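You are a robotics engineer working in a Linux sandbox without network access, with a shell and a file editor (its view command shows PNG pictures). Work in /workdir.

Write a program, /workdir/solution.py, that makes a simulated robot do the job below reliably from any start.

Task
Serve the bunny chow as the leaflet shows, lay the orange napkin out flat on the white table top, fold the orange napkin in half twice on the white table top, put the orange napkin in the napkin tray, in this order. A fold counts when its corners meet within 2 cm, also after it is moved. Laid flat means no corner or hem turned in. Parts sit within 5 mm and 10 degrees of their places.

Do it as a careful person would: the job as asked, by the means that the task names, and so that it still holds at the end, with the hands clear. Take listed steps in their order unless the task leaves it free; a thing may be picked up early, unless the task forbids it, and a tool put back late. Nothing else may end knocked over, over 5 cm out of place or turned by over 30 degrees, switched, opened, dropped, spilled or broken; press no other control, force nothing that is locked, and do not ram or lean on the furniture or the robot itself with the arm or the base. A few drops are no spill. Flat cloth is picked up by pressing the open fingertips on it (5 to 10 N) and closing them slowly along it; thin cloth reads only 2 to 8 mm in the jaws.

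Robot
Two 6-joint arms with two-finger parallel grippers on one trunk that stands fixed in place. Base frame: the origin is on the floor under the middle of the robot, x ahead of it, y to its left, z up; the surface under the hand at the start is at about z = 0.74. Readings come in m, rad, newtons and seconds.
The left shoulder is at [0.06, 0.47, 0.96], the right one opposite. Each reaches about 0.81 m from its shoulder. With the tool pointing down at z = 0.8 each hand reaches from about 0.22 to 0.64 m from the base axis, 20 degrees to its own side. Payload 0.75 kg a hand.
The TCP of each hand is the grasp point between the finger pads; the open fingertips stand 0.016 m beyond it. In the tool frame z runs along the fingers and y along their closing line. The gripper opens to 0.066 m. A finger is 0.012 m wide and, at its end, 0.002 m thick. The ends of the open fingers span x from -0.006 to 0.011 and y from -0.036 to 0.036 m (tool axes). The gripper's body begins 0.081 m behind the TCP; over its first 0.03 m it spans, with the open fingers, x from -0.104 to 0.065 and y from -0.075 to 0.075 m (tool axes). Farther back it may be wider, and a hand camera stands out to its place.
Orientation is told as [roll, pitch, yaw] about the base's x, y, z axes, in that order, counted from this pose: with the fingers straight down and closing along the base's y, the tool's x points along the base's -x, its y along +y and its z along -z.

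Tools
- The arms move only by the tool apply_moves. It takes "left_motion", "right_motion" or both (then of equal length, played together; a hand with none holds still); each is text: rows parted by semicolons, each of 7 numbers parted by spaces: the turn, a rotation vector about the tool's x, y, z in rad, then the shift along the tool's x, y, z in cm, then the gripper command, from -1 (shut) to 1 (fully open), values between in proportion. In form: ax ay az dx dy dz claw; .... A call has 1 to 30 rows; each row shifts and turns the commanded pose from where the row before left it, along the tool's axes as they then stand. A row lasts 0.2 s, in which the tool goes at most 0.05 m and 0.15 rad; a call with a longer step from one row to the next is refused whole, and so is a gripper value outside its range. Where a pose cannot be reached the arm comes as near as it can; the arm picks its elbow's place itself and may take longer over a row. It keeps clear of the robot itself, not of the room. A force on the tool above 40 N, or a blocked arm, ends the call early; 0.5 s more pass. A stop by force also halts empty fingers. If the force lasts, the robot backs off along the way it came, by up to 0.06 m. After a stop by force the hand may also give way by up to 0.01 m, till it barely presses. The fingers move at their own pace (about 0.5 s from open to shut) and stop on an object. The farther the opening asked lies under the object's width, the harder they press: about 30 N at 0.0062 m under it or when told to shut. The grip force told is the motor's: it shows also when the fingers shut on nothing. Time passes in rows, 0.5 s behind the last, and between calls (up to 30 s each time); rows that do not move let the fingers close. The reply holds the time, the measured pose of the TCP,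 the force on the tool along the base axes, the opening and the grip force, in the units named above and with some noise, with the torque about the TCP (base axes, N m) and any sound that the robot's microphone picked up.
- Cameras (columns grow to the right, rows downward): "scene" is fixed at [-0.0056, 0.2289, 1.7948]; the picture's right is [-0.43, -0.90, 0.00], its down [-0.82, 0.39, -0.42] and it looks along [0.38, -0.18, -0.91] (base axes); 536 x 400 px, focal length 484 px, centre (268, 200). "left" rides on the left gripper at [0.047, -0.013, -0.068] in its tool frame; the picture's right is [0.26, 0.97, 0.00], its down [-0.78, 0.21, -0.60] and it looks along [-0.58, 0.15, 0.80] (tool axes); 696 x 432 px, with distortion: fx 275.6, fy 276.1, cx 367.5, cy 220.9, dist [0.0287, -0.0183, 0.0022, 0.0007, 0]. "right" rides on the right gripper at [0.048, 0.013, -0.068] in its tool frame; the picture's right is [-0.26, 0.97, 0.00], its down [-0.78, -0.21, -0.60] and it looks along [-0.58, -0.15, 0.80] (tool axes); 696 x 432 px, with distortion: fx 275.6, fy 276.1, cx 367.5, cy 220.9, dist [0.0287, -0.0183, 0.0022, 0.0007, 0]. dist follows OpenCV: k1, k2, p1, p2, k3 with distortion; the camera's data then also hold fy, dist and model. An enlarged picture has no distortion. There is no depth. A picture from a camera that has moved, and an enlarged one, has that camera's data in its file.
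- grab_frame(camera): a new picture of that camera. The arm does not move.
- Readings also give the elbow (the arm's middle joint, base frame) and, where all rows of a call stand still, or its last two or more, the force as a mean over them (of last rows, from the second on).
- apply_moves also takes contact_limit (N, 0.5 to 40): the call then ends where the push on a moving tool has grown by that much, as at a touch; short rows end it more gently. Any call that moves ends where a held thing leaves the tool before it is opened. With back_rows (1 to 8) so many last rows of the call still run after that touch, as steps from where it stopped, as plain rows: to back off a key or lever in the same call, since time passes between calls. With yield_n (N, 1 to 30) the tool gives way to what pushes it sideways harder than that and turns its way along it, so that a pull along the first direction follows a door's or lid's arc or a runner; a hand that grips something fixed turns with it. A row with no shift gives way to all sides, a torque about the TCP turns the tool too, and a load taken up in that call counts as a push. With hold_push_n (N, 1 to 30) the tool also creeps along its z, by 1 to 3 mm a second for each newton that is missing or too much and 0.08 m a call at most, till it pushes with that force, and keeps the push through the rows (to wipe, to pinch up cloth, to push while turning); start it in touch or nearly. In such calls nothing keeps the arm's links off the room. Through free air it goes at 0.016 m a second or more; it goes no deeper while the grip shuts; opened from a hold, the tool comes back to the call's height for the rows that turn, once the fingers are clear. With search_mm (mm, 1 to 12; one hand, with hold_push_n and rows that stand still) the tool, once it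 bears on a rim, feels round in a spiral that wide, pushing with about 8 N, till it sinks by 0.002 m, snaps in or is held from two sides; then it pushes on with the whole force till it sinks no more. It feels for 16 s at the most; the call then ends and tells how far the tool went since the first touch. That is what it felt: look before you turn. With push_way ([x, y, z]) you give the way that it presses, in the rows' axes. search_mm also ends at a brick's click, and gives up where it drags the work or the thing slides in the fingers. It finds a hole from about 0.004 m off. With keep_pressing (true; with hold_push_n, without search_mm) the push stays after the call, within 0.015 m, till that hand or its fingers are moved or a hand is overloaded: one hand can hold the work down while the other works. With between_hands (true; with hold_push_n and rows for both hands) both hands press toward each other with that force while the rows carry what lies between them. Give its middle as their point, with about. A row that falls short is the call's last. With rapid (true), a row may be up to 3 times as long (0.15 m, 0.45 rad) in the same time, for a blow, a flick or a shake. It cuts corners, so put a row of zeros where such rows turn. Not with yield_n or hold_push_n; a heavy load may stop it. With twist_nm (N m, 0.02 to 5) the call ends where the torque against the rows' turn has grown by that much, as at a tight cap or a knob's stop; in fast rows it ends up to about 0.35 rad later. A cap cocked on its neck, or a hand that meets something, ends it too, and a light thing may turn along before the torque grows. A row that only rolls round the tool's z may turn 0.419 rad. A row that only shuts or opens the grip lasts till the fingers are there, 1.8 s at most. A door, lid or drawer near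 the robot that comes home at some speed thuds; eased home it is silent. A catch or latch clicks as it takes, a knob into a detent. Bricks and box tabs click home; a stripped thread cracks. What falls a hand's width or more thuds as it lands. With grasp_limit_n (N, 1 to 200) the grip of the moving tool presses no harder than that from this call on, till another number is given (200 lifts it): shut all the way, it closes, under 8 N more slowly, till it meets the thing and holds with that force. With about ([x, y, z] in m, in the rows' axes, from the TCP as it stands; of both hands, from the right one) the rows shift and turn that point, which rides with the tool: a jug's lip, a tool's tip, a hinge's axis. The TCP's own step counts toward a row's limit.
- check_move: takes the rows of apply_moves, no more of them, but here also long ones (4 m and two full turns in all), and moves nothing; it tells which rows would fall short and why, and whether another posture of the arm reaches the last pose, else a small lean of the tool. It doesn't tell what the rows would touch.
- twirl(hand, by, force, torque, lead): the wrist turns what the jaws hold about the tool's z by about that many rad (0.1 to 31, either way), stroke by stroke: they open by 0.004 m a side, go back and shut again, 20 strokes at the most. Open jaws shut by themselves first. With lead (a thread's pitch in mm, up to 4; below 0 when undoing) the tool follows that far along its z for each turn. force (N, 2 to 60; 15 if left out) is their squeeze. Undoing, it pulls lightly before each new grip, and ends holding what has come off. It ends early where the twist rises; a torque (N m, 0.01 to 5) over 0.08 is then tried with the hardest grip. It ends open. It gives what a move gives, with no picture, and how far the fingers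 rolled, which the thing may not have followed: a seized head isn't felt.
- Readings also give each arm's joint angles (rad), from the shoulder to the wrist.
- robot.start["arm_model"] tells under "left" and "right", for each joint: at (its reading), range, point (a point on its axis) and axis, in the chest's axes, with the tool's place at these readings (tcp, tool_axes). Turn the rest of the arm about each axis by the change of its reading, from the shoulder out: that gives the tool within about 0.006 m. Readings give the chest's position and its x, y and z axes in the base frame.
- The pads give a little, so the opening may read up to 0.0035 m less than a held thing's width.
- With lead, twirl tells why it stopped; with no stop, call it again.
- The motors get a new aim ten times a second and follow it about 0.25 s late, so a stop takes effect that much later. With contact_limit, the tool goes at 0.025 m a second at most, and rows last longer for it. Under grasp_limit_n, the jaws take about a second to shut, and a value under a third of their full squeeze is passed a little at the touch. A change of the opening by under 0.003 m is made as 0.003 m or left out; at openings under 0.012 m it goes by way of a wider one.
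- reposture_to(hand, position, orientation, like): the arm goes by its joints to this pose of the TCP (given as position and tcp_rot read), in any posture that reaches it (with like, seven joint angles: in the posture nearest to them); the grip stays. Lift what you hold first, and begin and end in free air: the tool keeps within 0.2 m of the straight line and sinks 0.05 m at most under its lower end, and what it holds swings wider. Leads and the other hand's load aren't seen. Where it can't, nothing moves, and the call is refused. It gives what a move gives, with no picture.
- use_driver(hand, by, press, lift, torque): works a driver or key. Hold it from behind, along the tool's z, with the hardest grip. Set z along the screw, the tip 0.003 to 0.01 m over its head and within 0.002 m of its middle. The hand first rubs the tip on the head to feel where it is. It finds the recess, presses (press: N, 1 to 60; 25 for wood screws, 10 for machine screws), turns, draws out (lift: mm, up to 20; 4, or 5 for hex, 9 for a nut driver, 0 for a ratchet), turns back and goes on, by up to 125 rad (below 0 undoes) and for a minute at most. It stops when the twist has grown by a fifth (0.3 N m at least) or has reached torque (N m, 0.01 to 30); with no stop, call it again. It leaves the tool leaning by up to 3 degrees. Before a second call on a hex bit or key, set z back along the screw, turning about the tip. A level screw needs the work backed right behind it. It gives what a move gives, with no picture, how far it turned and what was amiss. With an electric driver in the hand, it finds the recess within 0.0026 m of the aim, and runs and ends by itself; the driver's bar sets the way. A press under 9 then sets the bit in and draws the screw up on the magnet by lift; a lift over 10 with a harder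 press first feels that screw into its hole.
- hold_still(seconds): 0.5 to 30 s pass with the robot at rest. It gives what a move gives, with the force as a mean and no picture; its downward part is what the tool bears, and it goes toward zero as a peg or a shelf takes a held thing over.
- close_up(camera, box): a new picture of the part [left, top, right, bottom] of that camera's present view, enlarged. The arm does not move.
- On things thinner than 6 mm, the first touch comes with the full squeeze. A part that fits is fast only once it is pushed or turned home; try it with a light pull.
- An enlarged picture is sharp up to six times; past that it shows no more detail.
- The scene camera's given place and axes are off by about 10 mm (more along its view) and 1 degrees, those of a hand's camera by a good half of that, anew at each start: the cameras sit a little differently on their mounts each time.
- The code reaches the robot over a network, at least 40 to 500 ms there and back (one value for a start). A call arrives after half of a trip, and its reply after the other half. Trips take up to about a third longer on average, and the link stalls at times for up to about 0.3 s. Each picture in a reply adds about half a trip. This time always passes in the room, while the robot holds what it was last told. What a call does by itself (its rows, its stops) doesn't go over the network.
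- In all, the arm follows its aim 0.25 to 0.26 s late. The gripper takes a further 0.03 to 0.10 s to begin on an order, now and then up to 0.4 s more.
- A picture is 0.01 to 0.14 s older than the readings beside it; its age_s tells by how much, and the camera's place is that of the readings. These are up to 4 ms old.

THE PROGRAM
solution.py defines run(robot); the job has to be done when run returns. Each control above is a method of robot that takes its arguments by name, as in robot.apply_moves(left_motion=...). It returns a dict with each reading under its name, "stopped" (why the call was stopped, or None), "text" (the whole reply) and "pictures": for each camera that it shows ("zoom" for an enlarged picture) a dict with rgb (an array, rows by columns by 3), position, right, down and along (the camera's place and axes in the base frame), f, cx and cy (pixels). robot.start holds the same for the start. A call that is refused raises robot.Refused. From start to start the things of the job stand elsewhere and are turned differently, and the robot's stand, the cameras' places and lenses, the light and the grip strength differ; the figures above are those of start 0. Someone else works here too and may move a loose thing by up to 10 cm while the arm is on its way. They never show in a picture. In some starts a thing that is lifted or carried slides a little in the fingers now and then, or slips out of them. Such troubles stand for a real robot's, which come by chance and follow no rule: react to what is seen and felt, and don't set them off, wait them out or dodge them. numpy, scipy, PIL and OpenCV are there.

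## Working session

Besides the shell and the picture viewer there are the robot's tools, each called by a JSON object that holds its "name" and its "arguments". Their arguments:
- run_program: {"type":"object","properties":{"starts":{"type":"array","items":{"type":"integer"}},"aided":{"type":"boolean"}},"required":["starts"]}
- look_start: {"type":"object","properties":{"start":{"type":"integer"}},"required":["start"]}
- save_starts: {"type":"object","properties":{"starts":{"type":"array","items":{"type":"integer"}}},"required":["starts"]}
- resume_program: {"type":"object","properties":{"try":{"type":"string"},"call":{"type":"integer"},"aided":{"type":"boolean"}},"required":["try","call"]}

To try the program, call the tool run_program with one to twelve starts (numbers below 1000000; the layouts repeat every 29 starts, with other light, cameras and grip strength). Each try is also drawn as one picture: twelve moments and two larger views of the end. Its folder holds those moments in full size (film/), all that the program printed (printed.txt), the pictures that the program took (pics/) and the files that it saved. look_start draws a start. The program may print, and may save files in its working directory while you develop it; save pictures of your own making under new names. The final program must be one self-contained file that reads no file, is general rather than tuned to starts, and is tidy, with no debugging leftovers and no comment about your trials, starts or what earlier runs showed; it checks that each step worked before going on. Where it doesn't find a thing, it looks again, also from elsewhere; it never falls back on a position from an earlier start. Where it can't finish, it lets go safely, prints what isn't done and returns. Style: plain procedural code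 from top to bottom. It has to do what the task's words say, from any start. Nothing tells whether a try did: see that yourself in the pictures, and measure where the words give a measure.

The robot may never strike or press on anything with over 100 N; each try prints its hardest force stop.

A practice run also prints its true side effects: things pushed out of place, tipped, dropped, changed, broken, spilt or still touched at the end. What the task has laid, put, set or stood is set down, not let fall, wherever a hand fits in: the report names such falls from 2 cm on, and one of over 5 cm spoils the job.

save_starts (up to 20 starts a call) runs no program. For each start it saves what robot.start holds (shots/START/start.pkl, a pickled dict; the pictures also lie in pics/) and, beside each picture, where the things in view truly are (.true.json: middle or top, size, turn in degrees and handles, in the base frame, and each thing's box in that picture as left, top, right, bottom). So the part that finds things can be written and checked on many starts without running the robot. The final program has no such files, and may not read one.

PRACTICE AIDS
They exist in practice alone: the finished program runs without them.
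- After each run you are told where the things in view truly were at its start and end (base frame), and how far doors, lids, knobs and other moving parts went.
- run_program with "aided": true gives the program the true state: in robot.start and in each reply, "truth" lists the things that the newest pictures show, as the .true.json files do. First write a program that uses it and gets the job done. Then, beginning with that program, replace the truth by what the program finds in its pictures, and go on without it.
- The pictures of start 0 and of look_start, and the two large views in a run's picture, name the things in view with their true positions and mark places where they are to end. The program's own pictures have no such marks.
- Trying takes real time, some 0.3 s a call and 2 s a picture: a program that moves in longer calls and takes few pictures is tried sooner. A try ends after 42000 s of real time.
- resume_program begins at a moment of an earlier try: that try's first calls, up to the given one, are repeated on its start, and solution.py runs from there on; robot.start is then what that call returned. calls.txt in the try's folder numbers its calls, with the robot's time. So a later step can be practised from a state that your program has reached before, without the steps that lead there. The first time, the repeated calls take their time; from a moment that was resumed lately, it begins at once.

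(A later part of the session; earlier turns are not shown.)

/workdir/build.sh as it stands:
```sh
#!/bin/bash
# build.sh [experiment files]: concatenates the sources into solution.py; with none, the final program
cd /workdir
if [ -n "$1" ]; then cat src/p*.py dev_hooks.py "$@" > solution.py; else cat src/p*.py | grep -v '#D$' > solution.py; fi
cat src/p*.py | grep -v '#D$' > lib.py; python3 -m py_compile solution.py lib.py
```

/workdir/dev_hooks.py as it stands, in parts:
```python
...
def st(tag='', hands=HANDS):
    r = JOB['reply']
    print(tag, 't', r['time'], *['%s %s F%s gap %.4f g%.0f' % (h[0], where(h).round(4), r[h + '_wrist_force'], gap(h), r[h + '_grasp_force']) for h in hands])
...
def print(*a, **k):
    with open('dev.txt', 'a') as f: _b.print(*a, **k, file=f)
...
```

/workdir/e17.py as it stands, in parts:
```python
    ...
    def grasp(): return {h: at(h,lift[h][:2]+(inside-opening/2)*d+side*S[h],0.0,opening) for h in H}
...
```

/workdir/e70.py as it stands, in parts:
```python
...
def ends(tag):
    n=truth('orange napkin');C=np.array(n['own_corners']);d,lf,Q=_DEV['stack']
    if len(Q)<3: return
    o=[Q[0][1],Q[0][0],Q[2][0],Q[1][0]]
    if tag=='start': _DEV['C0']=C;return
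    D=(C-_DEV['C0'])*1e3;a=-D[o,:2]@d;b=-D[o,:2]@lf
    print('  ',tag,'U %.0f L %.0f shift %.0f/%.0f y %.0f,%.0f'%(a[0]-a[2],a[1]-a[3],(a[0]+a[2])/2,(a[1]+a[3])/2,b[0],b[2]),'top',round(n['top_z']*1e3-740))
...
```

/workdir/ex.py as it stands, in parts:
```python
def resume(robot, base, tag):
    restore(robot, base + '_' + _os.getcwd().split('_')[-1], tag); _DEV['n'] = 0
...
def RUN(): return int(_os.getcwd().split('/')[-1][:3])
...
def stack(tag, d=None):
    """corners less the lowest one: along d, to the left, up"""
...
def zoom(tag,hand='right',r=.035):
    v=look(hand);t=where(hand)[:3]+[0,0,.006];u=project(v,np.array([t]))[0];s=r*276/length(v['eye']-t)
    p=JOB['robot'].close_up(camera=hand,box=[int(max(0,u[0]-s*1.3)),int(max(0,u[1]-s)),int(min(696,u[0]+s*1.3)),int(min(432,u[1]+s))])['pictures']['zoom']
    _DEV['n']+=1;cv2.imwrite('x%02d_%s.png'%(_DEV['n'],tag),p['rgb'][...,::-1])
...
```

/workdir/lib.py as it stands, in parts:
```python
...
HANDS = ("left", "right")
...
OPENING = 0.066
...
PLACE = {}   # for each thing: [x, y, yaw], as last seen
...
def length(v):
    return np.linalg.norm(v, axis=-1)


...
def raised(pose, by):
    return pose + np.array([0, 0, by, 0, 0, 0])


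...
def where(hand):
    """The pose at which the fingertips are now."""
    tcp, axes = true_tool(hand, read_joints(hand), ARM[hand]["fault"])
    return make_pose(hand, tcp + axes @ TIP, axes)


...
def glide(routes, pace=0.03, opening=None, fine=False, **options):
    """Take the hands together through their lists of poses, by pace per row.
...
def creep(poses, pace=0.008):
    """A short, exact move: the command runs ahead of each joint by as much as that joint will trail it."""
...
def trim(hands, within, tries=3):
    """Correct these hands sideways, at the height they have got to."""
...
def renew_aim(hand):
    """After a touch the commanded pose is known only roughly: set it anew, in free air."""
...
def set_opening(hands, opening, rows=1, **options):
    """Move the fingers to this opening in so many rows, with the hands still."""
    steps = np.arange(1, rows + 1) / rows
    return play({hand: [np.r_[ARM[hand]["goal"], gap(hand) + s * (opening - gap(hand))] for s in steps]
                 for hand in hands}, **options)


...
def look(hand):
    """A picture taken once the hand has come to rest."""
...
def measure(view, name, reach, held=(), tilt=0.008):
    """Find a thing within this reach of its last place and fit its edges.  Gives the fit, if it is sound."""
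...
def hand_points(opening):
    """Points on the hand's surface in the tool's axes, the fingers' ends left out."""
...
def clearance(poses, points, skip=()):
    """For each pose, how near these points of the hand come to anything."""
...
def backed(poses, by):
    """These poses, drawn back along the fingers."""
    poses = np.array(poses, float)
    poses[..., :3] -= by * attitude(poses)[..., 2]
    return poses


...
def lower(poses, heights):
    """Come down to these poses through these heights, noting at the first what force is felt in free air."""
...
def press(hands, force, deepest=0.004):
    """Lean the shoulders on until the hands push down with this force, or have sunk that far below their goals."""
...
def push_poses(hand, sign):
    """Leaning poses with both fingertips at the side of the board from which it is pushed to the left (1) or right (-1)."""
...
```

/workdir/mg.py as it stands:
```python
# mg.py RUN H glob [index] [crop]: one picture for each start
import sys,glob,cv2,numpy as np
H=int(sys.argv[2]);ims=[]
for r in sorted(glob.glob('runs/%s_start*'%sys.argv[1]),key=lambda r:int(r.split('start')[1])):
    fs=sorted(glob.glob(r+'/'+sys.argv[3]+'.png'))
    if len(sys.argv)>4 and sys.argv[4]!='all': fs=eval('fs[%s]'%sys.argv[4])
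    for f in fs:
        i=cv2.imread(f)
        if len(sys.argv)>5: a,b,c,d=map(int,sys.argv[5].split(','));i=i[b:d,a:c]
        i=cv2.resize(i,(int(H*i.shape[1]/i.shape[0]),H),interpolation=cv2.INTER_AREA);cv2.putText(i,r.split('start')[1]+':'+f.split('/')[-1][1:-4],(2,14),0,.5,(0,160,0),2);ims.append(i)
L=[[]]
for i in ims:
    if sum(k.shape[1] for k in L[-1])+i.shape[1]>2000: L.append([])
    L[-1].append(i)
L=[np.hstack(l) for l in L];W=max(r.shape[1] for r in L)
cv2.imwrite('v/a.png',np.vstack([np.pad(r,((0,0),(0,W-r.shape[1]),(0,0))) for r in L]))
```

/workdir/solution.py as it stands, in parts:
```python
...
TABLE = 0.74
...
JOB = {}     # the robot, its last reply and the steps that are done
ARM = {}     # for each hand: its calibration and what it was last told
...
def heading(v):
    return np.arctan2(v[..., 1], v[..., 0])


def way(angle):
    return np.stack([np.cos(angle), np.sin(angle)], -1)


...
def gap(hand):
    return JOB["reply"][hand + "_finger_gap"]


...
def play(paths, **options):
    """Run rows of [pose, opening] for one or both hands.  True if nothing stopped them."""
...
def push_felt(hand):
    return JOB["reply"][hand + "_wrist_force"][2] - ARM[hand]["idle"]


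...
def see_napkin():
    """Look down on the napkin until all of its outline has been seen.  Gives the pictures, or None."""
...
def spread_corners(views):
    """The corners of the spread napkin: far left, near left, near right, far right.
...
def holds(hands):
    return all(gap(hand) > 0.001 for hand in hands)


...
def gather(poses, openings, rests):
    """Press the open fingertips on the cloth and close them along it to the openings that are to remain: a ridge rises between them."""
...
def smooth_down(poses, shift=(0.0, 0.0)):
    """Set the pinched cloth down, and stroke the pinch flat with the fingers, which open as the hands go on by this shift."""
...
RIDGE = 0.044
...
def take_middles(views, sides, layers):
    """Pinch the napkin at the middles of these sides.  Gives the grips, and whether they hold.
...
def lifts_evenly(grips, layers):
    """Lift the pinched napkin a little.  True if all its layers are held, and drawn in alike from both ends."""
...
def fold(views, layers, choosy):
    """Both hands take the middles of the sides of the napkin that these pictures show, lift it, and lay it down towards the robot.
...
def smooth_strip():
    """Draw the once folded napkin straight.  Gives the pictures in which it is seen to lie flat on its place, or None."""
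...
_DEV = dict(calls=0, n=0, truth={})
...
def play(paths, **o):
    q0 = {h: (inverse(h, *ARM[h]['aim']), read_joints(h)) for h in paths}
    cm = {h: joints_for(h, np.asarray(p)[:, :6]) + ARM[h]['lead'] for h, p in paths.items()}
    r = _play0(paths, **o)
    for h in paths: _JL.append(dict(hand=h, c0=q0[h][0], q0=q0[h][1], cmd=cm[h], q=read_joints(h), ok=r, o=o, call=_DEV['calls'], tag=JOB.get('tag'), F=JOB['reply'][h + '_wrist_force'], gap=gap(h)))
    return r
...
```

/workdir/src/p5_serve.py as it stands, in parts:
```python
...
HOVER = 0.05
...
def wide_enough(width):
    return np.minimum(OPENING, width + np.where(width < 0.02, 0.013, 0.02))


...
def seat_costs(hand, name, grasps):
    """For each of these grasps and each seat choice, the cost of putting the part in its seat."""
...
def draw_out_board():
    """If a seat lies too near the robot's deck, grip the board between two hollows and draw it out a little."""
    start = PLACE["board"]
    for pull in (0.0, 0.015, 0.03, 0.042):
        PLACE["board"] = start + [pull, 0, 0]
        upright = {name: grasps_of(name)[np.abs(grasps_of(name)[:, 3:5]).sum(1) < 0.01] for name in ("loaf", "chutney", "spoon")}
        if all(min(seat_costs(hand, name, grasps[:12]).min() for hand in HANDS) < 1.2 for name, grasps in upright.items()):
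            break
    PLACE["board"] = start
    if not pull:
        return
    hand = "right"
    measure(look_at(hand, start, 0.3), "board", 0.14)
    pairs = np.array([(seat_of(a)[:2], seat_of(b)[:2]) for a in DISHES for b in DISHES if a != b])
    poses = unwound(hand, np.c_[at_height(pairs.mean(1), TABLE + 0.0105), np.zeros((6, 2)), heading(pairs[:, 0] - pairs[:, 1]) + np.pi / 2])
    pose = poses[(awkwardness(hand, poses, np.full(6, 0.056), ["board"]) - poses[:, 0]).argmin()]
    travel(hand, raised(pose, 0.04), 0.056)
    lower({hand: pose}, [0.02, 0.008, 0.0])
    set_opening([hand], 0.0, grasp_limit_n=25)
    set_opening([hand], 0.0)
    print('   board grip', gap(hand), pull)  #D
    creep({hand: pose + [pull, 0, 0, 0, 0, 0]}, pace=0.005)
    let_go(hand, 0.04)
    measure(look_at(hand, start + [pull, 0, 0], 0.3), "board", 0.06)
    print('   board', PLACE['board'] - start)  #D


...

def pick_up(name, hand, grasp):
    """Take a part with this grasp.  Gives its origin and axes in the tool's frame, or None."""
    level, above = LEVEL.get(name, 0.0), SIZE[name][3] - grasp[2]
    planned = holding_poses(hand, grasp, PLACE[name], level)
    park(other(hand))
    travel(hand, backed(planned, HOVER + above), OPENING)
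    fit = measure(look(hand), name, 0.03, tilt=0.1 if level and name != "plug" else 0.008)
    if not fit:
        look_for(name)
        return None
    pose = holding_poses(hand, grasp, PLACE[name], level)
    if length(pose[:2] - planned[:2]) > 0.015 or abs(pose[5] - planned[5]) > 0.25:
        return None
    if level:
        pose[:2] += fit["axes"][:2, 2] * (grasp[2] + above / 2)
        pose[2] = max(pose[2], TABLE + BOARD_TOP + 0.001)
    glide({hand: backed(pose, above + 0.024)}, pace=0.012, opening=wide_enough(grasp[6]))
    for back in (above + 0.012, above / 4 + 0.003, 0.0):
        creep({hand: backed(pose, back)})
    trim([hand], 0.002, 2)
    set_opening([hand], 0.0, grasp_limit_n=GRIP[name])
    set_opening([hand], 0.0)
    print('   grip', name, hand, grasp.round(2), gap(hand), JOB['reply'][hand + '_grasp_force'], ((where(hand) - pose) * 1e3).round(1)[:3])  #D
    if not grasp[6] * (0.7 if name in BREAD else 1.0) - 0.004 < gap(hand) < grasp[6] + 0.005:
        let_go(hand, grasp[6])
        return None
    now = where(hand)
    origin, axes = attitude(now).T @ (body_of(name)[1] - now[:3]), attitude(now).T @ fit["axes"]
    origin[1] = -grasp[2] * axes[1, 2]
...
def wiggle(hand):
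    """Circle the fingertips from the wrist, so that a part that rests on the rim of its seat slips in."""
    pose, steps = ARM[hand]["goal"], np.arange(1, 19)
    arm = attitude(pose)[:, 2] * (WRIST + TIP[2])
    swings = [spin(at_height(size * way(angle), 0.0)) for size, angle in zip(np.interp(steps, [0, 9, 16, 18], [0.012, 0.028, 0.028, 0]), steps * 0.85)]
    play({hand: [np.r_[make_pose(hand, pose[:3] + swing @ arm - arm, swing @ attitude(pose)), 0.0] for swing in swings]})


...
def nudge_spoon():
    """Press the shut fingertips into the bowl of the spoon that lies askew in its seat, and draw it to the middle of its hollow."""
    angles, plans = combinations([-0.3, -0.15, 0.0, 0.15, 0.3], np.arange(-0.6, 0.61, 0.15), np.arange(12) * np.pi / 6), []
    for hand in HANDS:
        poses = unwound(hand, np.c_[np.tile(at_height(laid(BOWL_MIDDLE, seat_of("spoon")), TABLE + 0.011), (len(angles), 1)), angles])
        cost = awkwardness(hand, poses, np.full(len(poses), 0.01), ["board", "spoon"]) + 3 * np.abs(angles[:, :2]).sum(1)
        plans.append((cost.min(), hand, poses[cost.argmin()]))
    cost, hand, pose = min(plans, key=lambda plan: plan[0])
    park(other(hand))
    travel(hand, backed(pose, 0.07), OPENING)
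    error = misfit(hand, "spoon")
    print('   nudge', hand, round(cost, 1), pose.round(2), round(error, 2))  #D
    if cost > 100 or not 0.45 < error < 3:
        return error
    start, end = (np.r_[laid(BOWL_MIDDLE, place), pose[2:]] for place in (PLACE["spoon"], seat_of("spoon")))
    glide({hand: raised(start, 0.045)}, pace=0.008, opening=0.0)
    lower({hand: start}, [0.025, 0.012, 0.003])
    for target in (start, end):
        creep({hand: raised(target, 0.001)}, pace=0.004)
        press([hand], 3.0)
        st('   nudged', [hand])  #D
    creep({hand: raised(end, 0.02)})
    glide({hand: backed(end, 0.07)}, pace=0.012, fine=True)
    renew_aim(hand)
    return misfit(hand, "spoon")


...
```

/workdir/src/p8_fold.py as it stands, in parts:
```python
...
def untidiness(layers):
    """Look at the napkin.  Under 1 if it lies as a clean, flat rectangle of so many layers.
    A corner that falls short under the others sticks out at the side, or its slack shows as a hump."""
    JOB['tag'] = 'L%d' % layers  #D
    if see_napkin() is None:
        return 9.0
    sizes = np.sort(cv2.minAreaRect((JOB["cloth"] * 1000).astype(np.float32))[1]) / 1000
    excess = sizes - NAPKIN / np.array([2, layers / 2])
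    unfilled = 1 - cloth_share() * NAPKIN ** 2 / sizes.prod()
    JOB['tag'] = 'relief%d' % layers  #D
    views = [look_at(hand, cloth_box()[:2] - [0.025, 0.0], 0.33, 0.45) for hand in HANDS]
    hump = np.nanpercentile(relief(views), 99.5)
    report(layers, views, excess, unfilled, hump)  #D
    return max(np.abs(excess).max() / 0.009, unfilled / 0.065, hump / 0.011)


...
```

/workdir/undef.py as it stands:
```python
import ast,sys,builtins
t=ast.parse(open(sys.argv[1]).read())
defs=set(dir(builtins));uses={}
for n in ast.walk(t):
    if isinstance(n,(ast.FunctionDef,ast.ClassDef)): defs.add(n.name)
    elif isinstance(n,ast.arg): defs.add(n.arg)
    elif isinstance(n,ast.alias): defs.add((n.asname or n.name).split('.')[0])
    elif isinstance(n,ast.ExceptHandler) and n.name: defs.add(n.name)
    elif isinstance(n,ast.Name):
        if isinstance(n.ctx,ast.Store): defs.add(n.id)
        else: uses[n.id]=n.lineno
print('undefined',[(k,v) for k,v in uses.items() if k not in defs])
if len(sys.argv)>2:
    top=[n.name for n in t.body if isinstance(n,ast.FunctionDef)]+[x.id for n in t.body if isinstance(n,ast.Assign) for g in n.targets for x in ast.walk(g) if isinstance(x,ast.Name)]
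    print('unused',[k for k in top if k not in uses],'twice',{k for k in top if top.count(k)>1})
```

```bash
cd /workdir; python3 - <<'E'
import re
p='src/p5_serve.py';s=open(p).read()
s=s.replace('''    """If a seat lies too near the robot's deck, grip the board between two hollows and draw it out a little."""''','''    """If a hand has no room to work at the board for the robot's deck, grip the board between two hollows and draw it out a little."""''')
s=s.replace('''        if all(min(seat_costs(hand, name, grasps[:12]).min() for hand in HANDS) < 1.2 for name, grasps in upright.items()):
            break
''','''        seating = max(min(seat_costs(hand, name, grasps[:12]).min() for hand in HANDS) for name, grasps in upright.items())
        pushing = min(clearance(push_poses("right", sign), hand_points(OPENING), list(PLACE)).max() for sign in (-1, 1))
        if seating < 1.2 and pushing > 0.01:
            break
''')
s=s.replace('''    glide({hand: backed(pose, above + 0.024)}, pace=0.012, opening=wide_enough(grasp[6]))
    for back in (above + 0.012, above / 4 + 0.003, 0.0):
        creep({hand: backed(pose, back)})
    trim([hand], 0.002, 2)
''','''    if not reach_down(name, hand, pose, above, wide_enough(grasp[6]), tilt):
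        return None
''')
s=s.replace('''    fit = measure(look(hand), name, 0.03, tilt=0.1 if level and name != "plug" else 0.008)
''','''    tilt = 0.1 if level and name != "plug" else 0.008
    fit = measure(look(hand), name, 0.03, tilt=tilt)
''')
s=s.replace('''def pick_up(name, hand, grasp):''','''def is_still_there(name, hand, tilt):
    place = PLACE[name].copy()
    found = measure(look(hand), name, 0.0, tilt=tilt) and length(PLACE[name][:2] - place[:2]) < 0.006
    PLACE[name] = place
    return found


def reach_down(name, hand, pose, above, opening, tilt):
    """Bring the open fingers down around a part.  They draw back if it is seen to have gone, or if they land on something."""
    glide({hand: backed(pose, above + 0.024)}, pace=0.012)
    creep({hand: backed(pose, above + 0.012)})
    if not is_still_there(name, hand, tilt):
        print('   NOT SEEN CLOSE', name)  #D
        glide({hand: backed(pose, above + HOVER)}, pace=0.012)
        if not is_still_there(name, hand, tilt):
            print('   GONE', name)  #D
            return False
        glide({hand: backed(pose, above + 0.018)}, pace=0.012)
    set_opening([hand], opening)
    for back in (above + 0.007, above / 4 + 0.003, 0.0):
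        creep({hand: backed(pose, back)})
        print('   down %.1f' % ((where(hand) - backed(pose, back))[2] * 1e3), end='')  #D
        if (where(hand) - backed(pose, back))[2] > 0.0055:
            print('   LANDED', name)  #D
            glide({hand: backed(pose, above + HOVER)}, pace=0.012)
            renew_aim(hand)
            return False
    trim([hand], 0.002, 2)
    return True


def pick_up(name, hand, grasp):''')
s=s.replace('TABLE + 0.011), (len(angles), 1))','TABLE + 0.02), (len(angles), 1))')
s=s.replace('''    lower({hand: start}, [0.025, 0.012, 0.003])
    for target in (start, end):
        creep({hand: raised(target, 0.001)}, pace=0.004)
        press([hand], 3.0)
        st('   nudged', [hand])  #D
''','''    lower({hand: start}, [0.025, 0.012, 0.003])
    press([hand], 3.0, 0.005)
    st('   nudged', [hand])  #D
    end[:2] += np.clip(end[:2] - start[:2], -0.003, 0.003)
    glide({hand: raised(end, 0.003)}, pace=0.003, fine=True)
    wiggle(hand)
    st('   nudged', [hand])  #D
''')
open(p,'w').write(s)
p='src/p8_fold.py';s=open(p).read()
s=s.replace("unfilled / 0.065, hump / 0.011)","unfilled / 0.054, hump / 0.012)")
open(p,'w').write(s)
E
grep -h "   grip " runs/18*/dev.txt runs/17[4-9]*/dev.txt | awk '{gsub(/\]/,"");print $2,$NF}' | sort -k2 -n -r | head -8; grep checkpoint runs/182_start83/dev.txt; cat e69.py | head -30
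```

```text
spoon 7.1
loaf 6.7
spoon 3.9
spoon 3.2
spoon 2.7
spoon 2.7
spoon 2.5
chutney 2.3
checkpoint served call 240 time 333.3
checkpoint room call 267 time 377.4
   stripes [-0.46  0.58]   stripes [ 0.56 -0.43]checkpoint flat call 397 time 596.8
checkpoint turned call 462 time 717.6
checkpoint f2 call 506 time 815.0
checkpoint beside call 535 time 861.5
checkpoint tray call 555 time 889.7
_ld=lay_down
def trial(name,hang,span,steps,forward,first,back=True,mode='creep'):
    steps=np.array(steps);steps=np.c_[steps,np.interp(steps[:,0],[0,.19],[.14,.34])]
    R={h:np.vstack([first[h],route_of(ridge_pose(h,hang+[0,SIDE[h]*span/2],0.,2),forward,steps)]) for h in HANDS}
    print('PATH',name)
    glide({h:r[:2] for h,r in R.items()},pace=.015);stack('   hang %s'%[round((where(h)[2]-TABLE)*1e3) for h in R])
    for k in range(2,len(steps)+1):
        if mode=='creep': creep({h:r[k] for h,r in R.items()},pace=.012)
        else: glide({h:r[k] for h,r in R.items()},pace=.012)
        stack('   at %s %s'%((steps[k-1,:2]*1e3).round().astype(int),[(round((hang[0]-where(h)[0])*1e3),round((where(h)[2]-TABLE)*1e3)) for h in R]))
    if back: glide({h:[raised(r[-3],.03),raised(r[3],.03)] for h,r in R.items()},pace=.015)
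    return R
A=[(0,.162),(.012,.14),(.03,.128),(.055,.119),(.08,.11),(.105,.097),(.135,.066),(.165,.034),(.19,.012)]
B=[(0,.165),(.02,.158),(.05,.144),(.08,.131),(.105,.116),(.135,.082),(.165,.044),(.19,.012)]
C=[(0,.162),(.012,.136),(.04,.124),(.07,.116),(.1,.108),(.125,.092),(.15,.06),(.175,.028),(.19,.012)]
def lay_down(routes,forward):
    if len(routes)==1 or len(_DEV['stack'][2])<3: return _ld(routes,forward)
    hang,span=_DEV['hang'];first={h:r[0] for h,r in routes.items()}
    for name,steps,mode,back in (('A',A,'creep',1),('B',B,'glide',1),('C',C,'creep',1),('A',A,'creep',0)):
        R=trial(name,hang,span,steps,forward,first,back,mode);first={h:r[1] for h,r in R.items()}
    set_opening(HANDS,0.02,2);stack('   opened')
    glide({h:route_of(r[-1],forward,LEAVING) for h,r in R.items()},pace=.012);stack('   off')
    for h in HANDS: renew_aim(h)
    JOB["cloth"]=np.mean([r[-1,:2] for r in R.values()],0)-0.055*forward+circle(0.1)
def run(robot):
    resume(robot,'179','turned');_DEV['att']=9
    views=see_napkin();fold(views,2);dump()
```

```bash
cd /workdir; cat > e72.py <<'E'
def gf(tag): print(' ',tag,*['%.1f/%.0f'%(gap(h)*1e3,JOB['reply'][h+'_grasp_force']) for h in HANDS],end='')
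def to(hands,o,rows=1): play({h:[np.r_[raised(ARM[h]['goal'],.0001*(k+1)),o] for k in range(rows)] for h in hands})
def pinch(grips,sides,spans):
    v=_DEV['v']
    gather(grips,{h:max(spans[h]-sides[h][3],.022) for h in grips},{h:.014+(spans[h]-RIDGE)/2 for h in grips})
    print('\n  VAR',v,end='')
    if 'e' in v: creep({h:raised(where(h),.002) for h in grips})
    print(' h',[round((where(h)[2]-TABLE)*1e3,1) for h in grips],[round(push_felt(h)) for h in grips],end='')
    if 'f' in v: to(grips,0.);gf('fast')
    else:
        for o in (.0115,.008,.0045): to(grips,o,2);gf('%.1f:'%(o*1e3))
        if 'm' in v: to(grips,.001,2);gf('1:')
    print()
    return holds(grips)
def run(robot):
    resume(robot,'182','turned')
    for v in ('ef','es','s','f','esm','sm'):
        _DEV['v']=v;views=smooth_strip()
        if views is None: break
        corners=spread_corners(views)
        sides={hand: np.r_[(near + far) / 2, heading(far - near)] for hand, (near, far) in zip(HANDS, corners[[[1, 0], [2, 3]], :2])}
        stack('FOLD 2',-way(sides['left'][2]))
        grips,held=take_middles(views,sides,2);ends('pinched')
        lifts_evenly(grips,2);gf('air');zoom(v)
        to(grips,0.);to(grips,0.);gf('shut');print();zoom(v+'_shut')
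        smooth_down(grips)
E
./build.sh ex.py e70.py e72.py && python3 undef.py solution.py
```

```text
undefined []
```

{"name": "resume_program", "arguments": {"try": "182_start83", "call": 462, "aided": true}}

```text
start 83: the program ran to its end; ended at 1156 s after 308 calls; force stops 0; side effects: none; picture: runs/183_start83/film.png
truly, at the start (base frame, m): serving board middle [0.289, -0.176, 0.748], turned -89.0 degrees; curry-filled loaf middle [0.386, -0.354, 0.77], turned 110.0 degrees; bread plug middle [0.429, -0.174, 0.752], turned 156.0 degrees; sambal spoon middle [0.498, -0.069, 0.746], turned 153.0 degrees; carrot sambal dish middle [0.518, -0.354, 0.756], turned 6.0 degrees; chutney dish middle [0.279, -0.461, 0.756], turned 32.0 degrees; raita dish middle [0.317, -0.02, 0.756], turned 10.0 degrees; orange napkin middle [0.383, 0.151, 0.762], its own corners [[0.359, 0.17, 0.74], [0.339, 0.112, 0.751], [0.432, 0.032, 0.741], [0.43, 0.231, 0.741]], 26% lying open; white table top top [0.506, 0.04, 0.74], turned -90.0 degrees; tray top [0.403, 0.452, 0.745], turned -67.0 degrees; leaflet middle [0.704, -0.14, 0.873], turned -85.0 degrees; napkin tray middle [0.403, 0.452, 0.754], turned -67.0 degrees
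truly, at the end (base frame, m): serving board middle [0.292, -0.276, 0.748], turned -88.0 degrees; curry-filled loaf middle [0.29, -0.212, 0.779], turned 92.0 degrees; bread plug middle [0.291, -0.211, 0.812], turned 92.0 degrees; sambal spoon middle [0.236, -0.317, 0.755], turned -91.0 degrees; carrot sambal dish middle [0.342, -0.286, 0.765], turned -83.0 degrees; chutney dish middle [0.344, -0.35, 0.765], turned -55.0 degrees; raita dish middle [0.288, -0.321, 0.765], turned -47.0 degrees; orange napkin middle [0.393, -0.018, 0.743], its own corners [[0.523, -0.085, 0.741], [0.266, -0.102, 0.741], [0.284, -0.106, 0.741], [0.522, -0.084, 0.746]], 47% lying open; white table top top [0.506, 0.04, 0.74], turned -90.0 degrees; tray top [0.403, 0.452, 0.745], turned -67.0 degrees; leaflet middle [0.704, -0.14, 0.873], turned -85.0 degrees; napkin tray middle [0.403, 0.452, 0.754], turned -67.0 degrees
```

```bash
cd /workdir; grep -v "middle\|pull\|lag" runs/183_start83/dev.txt | cut -c1-170; python3 mg.py 183 250 'x*_[esf]*' all
```

```text
STRIP share 0.478 [0.84 0.8  0.97 0.83] [146. 148. 292. 298.] 2>1: 3,-1,0 3>0: 2,2,5 | z 1 top 7 
FOLD 2 1>2: -3,1,0 0>2: -296,0,0 3>2: -294,2,5 | z 1 top 7 max 296
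   touch [1 0 2] 7N 44 [ 0 -1  3] 6N 45 loose [15, 16]
  VAR ef h [np.float64(2.6), np.float64(2.6)] [-8, -4]  fast 2.3/33 2.7/33
   pinched U 32 L 32 shift 1/-0 y -3,-2 top 19
LIFTED 2 seen [[119, 119], [123, 117]] true [117 116 115 120] [-16 -20 -18 -19] h [43, 42] [0.0023, 0.0027] True
  air 2.3/33 2.7/33  shut 2.3/34 2.7/33
STRIP share 0.472 [0.83 0.79 0.94 0.8 ] [144. 146. 290. 294.] 1>2: -2,2,0 0>2: -288,2,0 3>2: -286,3,5 | z 1 top 9 max 288
FOLD 2 1>2: -2,2,0 0>2: -288,2,0 3>2: -286,3,5 | z 1 top 9 max 288
   touch [ 0 -1  2] 8N 42 [ 1 -1  2] 6N 41 loose [14, 14]
  VAR es h [np.float64(2.7), np.float64(2.9)] [-8, -5]  11.5: 11.2/0 10.6/0  8.0: 8.6/0 8.2/0  4.5: 5.9/2 4.4/0
   pinched U 24 L 25 shift -0/0 y -3,-0 top 20
LIFTED 2 seen [[120, 117], [121, 119]] true [113 120 111 122] [-17 -14 -21 -13] h [45, 46] [0.0059, 0.0042] True
  air 5.9/2 4.2/0  shut 2.5/23 2.5/33
STRIP share 0.472 [0.78 0.73 0.93 0.83] [144. 148. 290. 292.] 1>2: -2,3,0 0>2: -288,0,0 3>2: -286,1,5 | z 1 top 10 max 288
FOLD 2 1>2: -2,3,0 0>2: -288,2,0 3>2: -286,3,5 | z 1 top 10 max 288
   touch [-1  1  2] 6N 42 [ 1 -2  3] 7N 41 loose [13, 14]
  VAR s h [np.float64(2.1), np.float64(2.5)] [6, 7]  11.5: 14.1/1 11.6/2  8.0: 11.4/0 8.2/4   [574] stop: row 1 (right hand): the held thing left the tool; the comma []
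  4.5: 3.6/0 4.0/0
   pinched U 30 L 30 shift -1/-2 y -1,-1 top 21
LIFTED 2 seen [[120, 121], [119, 119]] true [112 120 111 121] [-20 -22 -22 -22] h [44, 47] [0.0036, 0.0042] True
  air 3.6/0 4.2/0  shut 1.7/33 2.5/33
STRIP share 0.438 [0.69 0.85 0.91 0.87] [146. 147. 250. 288.] 1>2: -4,3,0 0>2: -251,2,0 3>2: -250,2,5 | z 1 top 19 max 251
STRIP share 0.476 [0.81 0.82 0.92 0.82] [146. 148. 292. 298.] 1>2: -4,4,0 0>2: -289,19,0 3>2: -287,19,5 | z 1 top 10 max 290
FOLD 2 1>2: -4,4,0 0>2: -290,3,0 3>2: -288,3,5 | z 1 top 10 max 290
   touch [ 1 -1  2] 7N 44 [0 0 3] 9N 42 loose [14, 15]
  VAR f h [np.float64(2.3), np.float64(2.6)] [7, 7]  fast 4.7/3 6.7/3
   pinched U 39 L 35 shift 0/-1 y -4,-3 top 19
LIFTED 2 seen [[119, 118], [121, 114]] true [113 102 112 116] [-18 -30 -21 -25] h [46, 46] [0.0025, 0.0025] True
  air 2.5/33 2.5/33  shut 2.5/33 2.5/33
STRIP share 0.464 [0.81 0.81 0.94 0.52] [144. 146. 282. 292.] 1>2: -1,2,0 0>2: -281,-6,0 3>2: -271,-2,5 | z 1 top 17 max 281
STRIP share 0.475 [0.8  0.81 0.93 0.61] [143. 146. 293. 297.] 1>2: -2,3,0 0>2: -293,-19,0 3>2: -284,-16,5 | z 1 top 12 max 294
FOLD 2 1>2: -2,3,0 0>2: -294,3,0 3>2: -284,5,5 | z 1 top 12 max 294
   touch [ 0 -1  2] 9N 42 [2 0 3] 7N 39 loose [13, 14]
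  VAR esm h [np.float64(2.6), np.float64(2.8)] [-3, -5]  11.5: 9.5/0 10.4/1  8.0: 8.0/0 7.0/0  4.5: 4.7/1 4.0/1  1: 2.3/33 2.5/33
   pinched U 38 L 31 shift -6/-3 y -4,-12 top 22
LIFTED 2 seen [[121, 119], [120, 117]] true [112 105 111 121] [-25 -28 -27 -22] h [42, 45] [0.0023, 0.0025] True
  air 2.3/33 2.5/33  shut 2.3/34 2.5/33
STRIP share 0.475 [0.85 0.83 0.95 0.55] [145. 148. 287. 295.] 1>2: -2,2,0 0>2: -291,-2,0 3>2: -281,1,5 | z 1 top 10 max 291
FOLD 2 1>2: -2,2,0 0>2: -291,2,0 3>2: -281,5,5 | z 1 top 10 max 291
   touch [ 0 -1  2] 6N 40 [-1  1  3] 7N 42 loose [14, 15]
  VAR sm h [np.float64(2.2), np.float64(2.8)] [5, 6]  11.5: 11.2/2 11.2/2  8.0: 7.4/4 7.8/4   [747] stop: row 1 (right hand): the held thing left the tool; the comma []
  4.5: 4.7/1 4.2/1  1: 2.5/33 2.5/33
   pinched U 60 L 36 shift 11/-3 y -15,-11 top 23
LIFTED 2 seen [[123, 116], [113, 111]] true [ 86 100 109 110] [-35 -36 -26 -33] h [51, 47] [0.0025, 0.0025] False
  air 2.5/33 2.5/33  shut 2.5/34 2.5/33
```

```bash
cd /workdir; cat > e73.py <<'E'
def gf(tag): print(' ',tag,*['%.1f/%.0f'%(gap(h)*1e3,JOB['reply'][h+'_grasp_force']) for h in HANDS],end='')
def to(hands,o,rows=1): play({h:[np.r_[raised(ARM[h]['goal'],.0001*(k+1)),o] for k in range(rows)] for h in hands})
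_pinch=pinch
def pinch(grips,sides,spans):
    gather(grips,{h:max(spans[h]-sides[h][3],.022) for h in grips},{h:.014+(spans[h]-RIDGE)/2 for h in grips})
    creep({h:raised(where(h),.002) for h in grips})
    for o in (.009,_DEV['o']): to(grips,o,2)
    gf('soft');print()
    return holds(grips)
_ld=lay_down
def lay_down(routes,forward):
    R=routes
    glide({h:r[:2] for h,r in R.items()},pace=.015);stack('   hang')
    glide({h:r[2:-3] for h,r in R.items()},pace=.015)
    glide({h:r[-3:] for h,r in R.items()},pace=.012)
    stack('   low %s %s'%([round((where(h)[2]-TABLE)*1e3) for h in R],[gap(h) for h in R]))
    to(R,0.)
    glide({h:r[[-3,-5]] for h,r in R.items()},pace=.015)
    _ld({h:np.vstack([r[1],r[1:]]) for h,r in R.items()},forward)
def snap(*a,**k): pass
def run(robot):
    resume(robot,'182','turned');_DEV['o']=[.004,.0035,.0045][RUN()%3]
    fold(see_napkin(),2,False)
E
./build.sh ex.py e70.py e73.py && python3 undef.py solution.py
```

```text
undefined []
```

{"name": "resume_program", "arguments": {"try": "182_start83", "call": 462, "aided": true}}

```text
start 83: the program ran to its end; ended at 782 s after 40 calls; force stops 0; side effects: none; picture: runs/184_start83/film.png
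truly, at the start (base frame, m): serving board middle [0.289, -0.176, 0.748], turned -89.0 degrees; curry-filled loaf middle [0.386, -0.354, 0.77], turned 110.0 degrees; bread plug middle [0.429, -0.174, 0.752], turned 156.0 degrees; sambal spoon middle [0.498, -0.069, 0.746], turned 153.0 degrees; carrot sambal dish middle [0.518, -0.354, 0.756], turned 6.0 degrees; chutney dish middle [0.279, -0.461, 0.756], turned 32.0 degrees; raita dish middle [0.317, -0.02, 0.756], turned 10.0 degrees; orange napkin middle [0.383, 0.151, 0.762], its own corners [[0.359, 0.17, 0.74], [0.339, 0.112, 0.751], [0.432, 0.032, 0.741], [0.43, 0.231, 0.741]], 26% lying open; white table top top [0.506, 0.04, 0.74], turned -90.0 degrees; tray top [0.403, 0.452, 0.745], turned -67.0 degrees; leaflet middle [0.704, -0.14, 0.873], turned -85.0 degrees; napkin tray middle [0.403, 0.452, 0.754], turned -67.0 degrees
truly, at the end (base frame, m): serving board middle [0.292, -0.276, 0.748], turned -88.0 degrees; curry-filled loaf middle [0.29, -0.212, 0.779], turned 92.0 degrees; bread plug middle [0.291, -0.211, 0.812], turned 92.0 degrees; sambal spoon middle [0.236, -0.317, 0.755], turned -91.0 degrees; carrot sambal dish middle [0.342, -0.286, 0.765], turned -83.0 degrees; chutney dish middle [0.344, -0.35, 0.765], turned -55.0 degrees; raita dish middle [0.288, -0.321, 0.765], turned -47.0 degrees; orange napkin middle [0.423, -0.046, 0.747], its own corners [[0.446, -0.144, 0.742], [0.447, -0.133, 0.741], [0.435, -0.139, 0.742], [0.447, -0.135, 0.748]], 26% lying open; white table top top [0.506, 0.04, 0.74], turned -90.0 degrees; tray top [0.403, 0.452, 0.745], turned -67.0 degrees; leaflet middle [0.704, -0.14, 0.873], turned -85.0 degrees; napkin tray middle [0.403, 0.452, 0.754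], turned -67.0 degrees
```

{"name": "resume_program", "arguments": {"try": "182_start83", "call": 462, "aided": true}}

```text
start 83: the program ran to its end; ended at 785 s after 38 calls; force stops 0; side effects: none; picture: runs/185_start83/film.png
truly, at the start (base frame, m): serving board middle [0.289, -0.176, 0.748], turned -89.0 degrees; curry-filled loaf middle [0.386, -0.354, 0.77], turned 110.0 degrees; bread plug middle [0.429, -0.174, 0.752], turned 156.0 degrees; sambal spoon middle [0.498, -0.069, 0.746], turned 153.0 degrees; carrot sambal dish middle [0.518, -0.354, 0.756], turned 6.0 degrees; chutney dish middle [0.279, -0.461, 0.756], turned 32.0 degrees; raita dish middle [0.317, -0.02, 0.756], turned 10.0 degrees; orange napkin middle [0.383, 0.151, 0.762], its own corners [[0.359, 0.17, 0.74], [0.339, 0.112, 0.751], [0.432, 0.032, 0.741], [0.43, 0.231, 0.741]], 26% lying open; white table top top [0.506, 0.04, 0.74], turned -90.0 degrees; tray top [0.403, 0.452, 0.745], turned -67.0 degrees; leaflet middle [0.704, -0.14, 0.873], turned -85.0 degrees; napkin tray middle [0.403, 0.452, 0.754], turned -67.0 degrees
truly, at the end (base frame, m): serving board middle [0.292, -0.276, 0.748], turned -88.0 degrees; curry-filled loaf middle [0.29, -0.212, 0.779], turned 92.0 degrees; bread plug middle [0.291, -0.211, 0.812], turned 92.0 degrees; sambal spoon middle [0.236, -0.317, 0.755], turned -91.0 degrees; carrot sambal dish middle [0.342, -0.286, 0.765], turned -83.0 degrees; chutney dish middle [0.344, -0.35, 0.765], turned -55.0 degrees; raita dish middle [0.288, -0.321, 0.765], turned -47.0 degrees; orange napkin middle [0.432, 0.066, 0.748], its own corners [[0.507, 0.043, 0.741], [0.331, 0.019, 0.741], [0.331, 0.02, 0.741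], [0.507, 0.04, 0.747]], 26% lying open; white table top top [0.506, 0.04, 0.74], turned -90.0 degrees; tray top [0.403, 0.452, 0.745], turned -67.0 degrees; leaflet middle [0.704, -0.14, 0.873], turned -85.0 degrees; napkin tray middle [0.403, 0.452, 0.754], turned -67.0 degrees
```

{"name": "resume_program", "arguments": {"try": "182_start83", "call": 462, "aided": true}}

```text
start 83: the program ran to its end; ended at 790 s after 39 calls; force stops 0; side effects: none; picture: runs/186_start83/film.png
truly, at the start (base frame, m): serving board middle [0.289, -0.176, 0.748], turned -89.0 degrees; curry-filled loaf middle [0.386, -0.354, 0.77], turned 110.0 degrees; bread plug middle [0.429, -0.174, 0.752], turned 156.0 degrees; sambal spoon middle [0.498, -0.069, 0.746], turned 153.0 degrees; carrot sambal dish middle [0.518, -0.354, 0.756], turned 6.0 degrees; chutney dish middle [0.279, -0.461, 0.756], turned 32.0 degrees; raita dish middle [0.317, -0.02, 0.756], turned 10.0 degrees; orange napkin middle [0.383, 0.151, 0.762], its own corners [[0.359, 0.17, 0.74], [0.339, 0.112, 0.751], [0.432, 0.032, 0.741], [0.43, 0.231, 0.741]], 26% lying open; white table top top [0.506, 0.04, 0.74], turned -90.0 degrees; tray top [0.403, 0.452, 0.745], turned -67.0 degrees; leaflet middle [0.704, -0.14, 0.873], turned -85.0 degrees; napkin tray middle [0.403, 0.452, 0.754], turned -67.0 degrees
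truly, at the end (base frame, m): serving board middle [0.292, -0.276, 0.748], turned -88.0 degrees; curry-filled loaf middle [0.29, -0.212, 0.779], turned 92.0 degrees; bread plug middle [0.291, -0.211, 0.812], turned 92.0 degrees; sambal spoon middle [0.236, -0.317, 0.755], turned -91.0 degrees; carrot sambal dish middle [0.342, -0.286, 0.765], turned -83.0 degrees; chutney dish middle [0.344, -0.35, 0.765], turned -55.0 degrees; raita dish middle [0.288, -0.321, 0.765], turned -47.0 degrees; orange napkin middle [0.409, -0.002, 0.743], its own corners [[0.485, -0.067, 0.742], [0.482, -0.068, 0.741], [0.473, -0.074, 0.742], [0.482, -0.068, 0.748]], 27% lying open; white table top top [0.506, 0.04, 0.74], turned -90.0 degrees; tray top [0.403, 0.452, 0.745], turned -67.0 degrees; leaflet middle [0.704, -0.14, 0.873], turned -85.0 degrees; napkin tray middle [0.403, 0.452, 0.754], turned -67.0 degrees
```

```bash
cd /workdir; cat runs/18[456]_start83/dev.txt | grep -v "middle\|pull\|lag\|cost\|FOLD" | cut -c1-170
```

```text
   touch [ 0 -1  2] 7N 44 [-1  2  2] 8N 45 loose [14, 16]   [484] stop: row 2 (left hand): the held thing left the tool; the comman []
  soft 3.6/1 2.7/33
   pinched U 34 L 30 shift -3/-4 y 2,-6 top 19
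LIFTED 2 seen [[122, 123], [121, 122]] true [114 119 113 124] [-22 -27 -24 -27] h [52, 45] [0.0034, 0.0036] True
   hang 1>2: -7,1,2 0>2: -17,11,-1 3>2: -15,5,6 | z 34 top 181 max 20
   low [18, 19] [0.0034, 0.0036] 1>2: -21,-20,-3 0>2: -18,-3,-3 3>2: -19,-15,4 | z 4 top 34 max 29
   hang 1>2: -17,-1,-2 0>2: -18,11,0 3>2: -23,-3,2 | z 54 top 182 max 23
   low [19, 21] [0.0, 0.0027] 1>2: -12,-5,-1 0>2: -10,5,0 3>2: -11,-7,7 | z 2 top 35 max 15
   off 1>2: -12,-5,-1 0>2: -11,6,0 3>2: -12,-3,6 | z 2 top 29 max 14
   touch [ 0 -2  2] 6N 44 [0 3 2] 8N 45 loose [15, 15]  soft 4.9/0 4.7/0
   pinched U 29 L 28 shift -1/-1 y 1,-4 top 20
LIFTED 2 seen [[126, 120], [124, 124]] true [117 124 116 127] [-20 -21 -22 -20] h [45, 44] [0.0049, 0.0047] True
   hang 1>2: 0,1,0 0>2: -177,-15,0 3>2: -177,-12,6 | z 1 top 27 max 178
   low [8, 9] [0.0049, 0.0047] 1>2: 0,1,0 0>2: -177,-15,0 3>2: -177,-12,6 | z 1 top 27 max 178
   hang 1>2: 0,1,0 0>2: -177,-15,0 3>2: -177,-12,6 | z 1 top 27 max 178
   low [9, 11] [0.0, 0.0] 1>2: 0,1,0 0>2: -177,-15,0 3>2: -177,-12,6 | z 1 top 27 max 178
   off 1>2: 0,1,0 0>2: -177,-15,0 3>2: -177,-12,6 | z 1 top 27 max 178
   touch [ 1 -1  2] 7N 44 [3 2 2] 8N 45 loose [15, 16]  soft 4.6/1 3.6/2
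   pinched U 31 L 30 shift 3/3 y -6,-1 top 19
LIFTED 2 seen [[121, 119], [122, 121]] true [115 120 114 123] [-22 -26 -24 -24] h [43, 48] [0.0046, 0.0036] True
   hang 1>2: -18,-2,-4 0>2: -19,-5,-7 3>2: -33,5,9 | z 23 top 169 max 34
   low [8, 12] [0.0047, 0.0042] 1>2: -14,-9,-2 0>2: -17,-9,-2 3>2: -12,-6,5 | z 3 top 23 max 20
   hang 1>2: -13,1,-5 0>2: -15,-1,-4 3>2: -19,2,3 | z 20 top 168 max 19
   low [11, 13] [0.0025, 0.0027] 1>2: -10,-6,-1 0>2: -12,-6,0 3>2: -10,-7,7 | z 2 top 24 max 14
   off 1>2: -9,-6,-1 0>2: -12,-6,0 3>2: -9,-6,6 | z 2 top 15 max 14
```

```bash
cd /workdir; python3 - <<'E'
import cv2,glob,numpy as np,re
rows=[]
for s in (77,79,83,85):
    fs=sorted(glob.glob('runs/182_start%d/x*_lay.png'%s))
    L=[l for l in open('runs/182_start%d/dev.txt'%s) if l.startswith('LAY')]
    ims=[]
    for f,l in list(zip(fs,L))[-7:]:
        i=cv2.imread(f)[40:240,50:250];i=cv2.resize(i,(280,280));
        z=re.findall(r' \d+,-?\d+,(-?\d+)',l)
        cv2.putText(i,'%d %s z%s'%(s,f.split('/')[-1][:3],','.join(z)),(3,14),0,.5,(0,155,0),2);ims.append(i)
    while len(ims)<7: ims.append(ims[0]*0)
    rows.append(np.hstack(ims))
cv2.imwrite('v/a.png',np.vstack(rows))
E
```

```text
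(no output)
```

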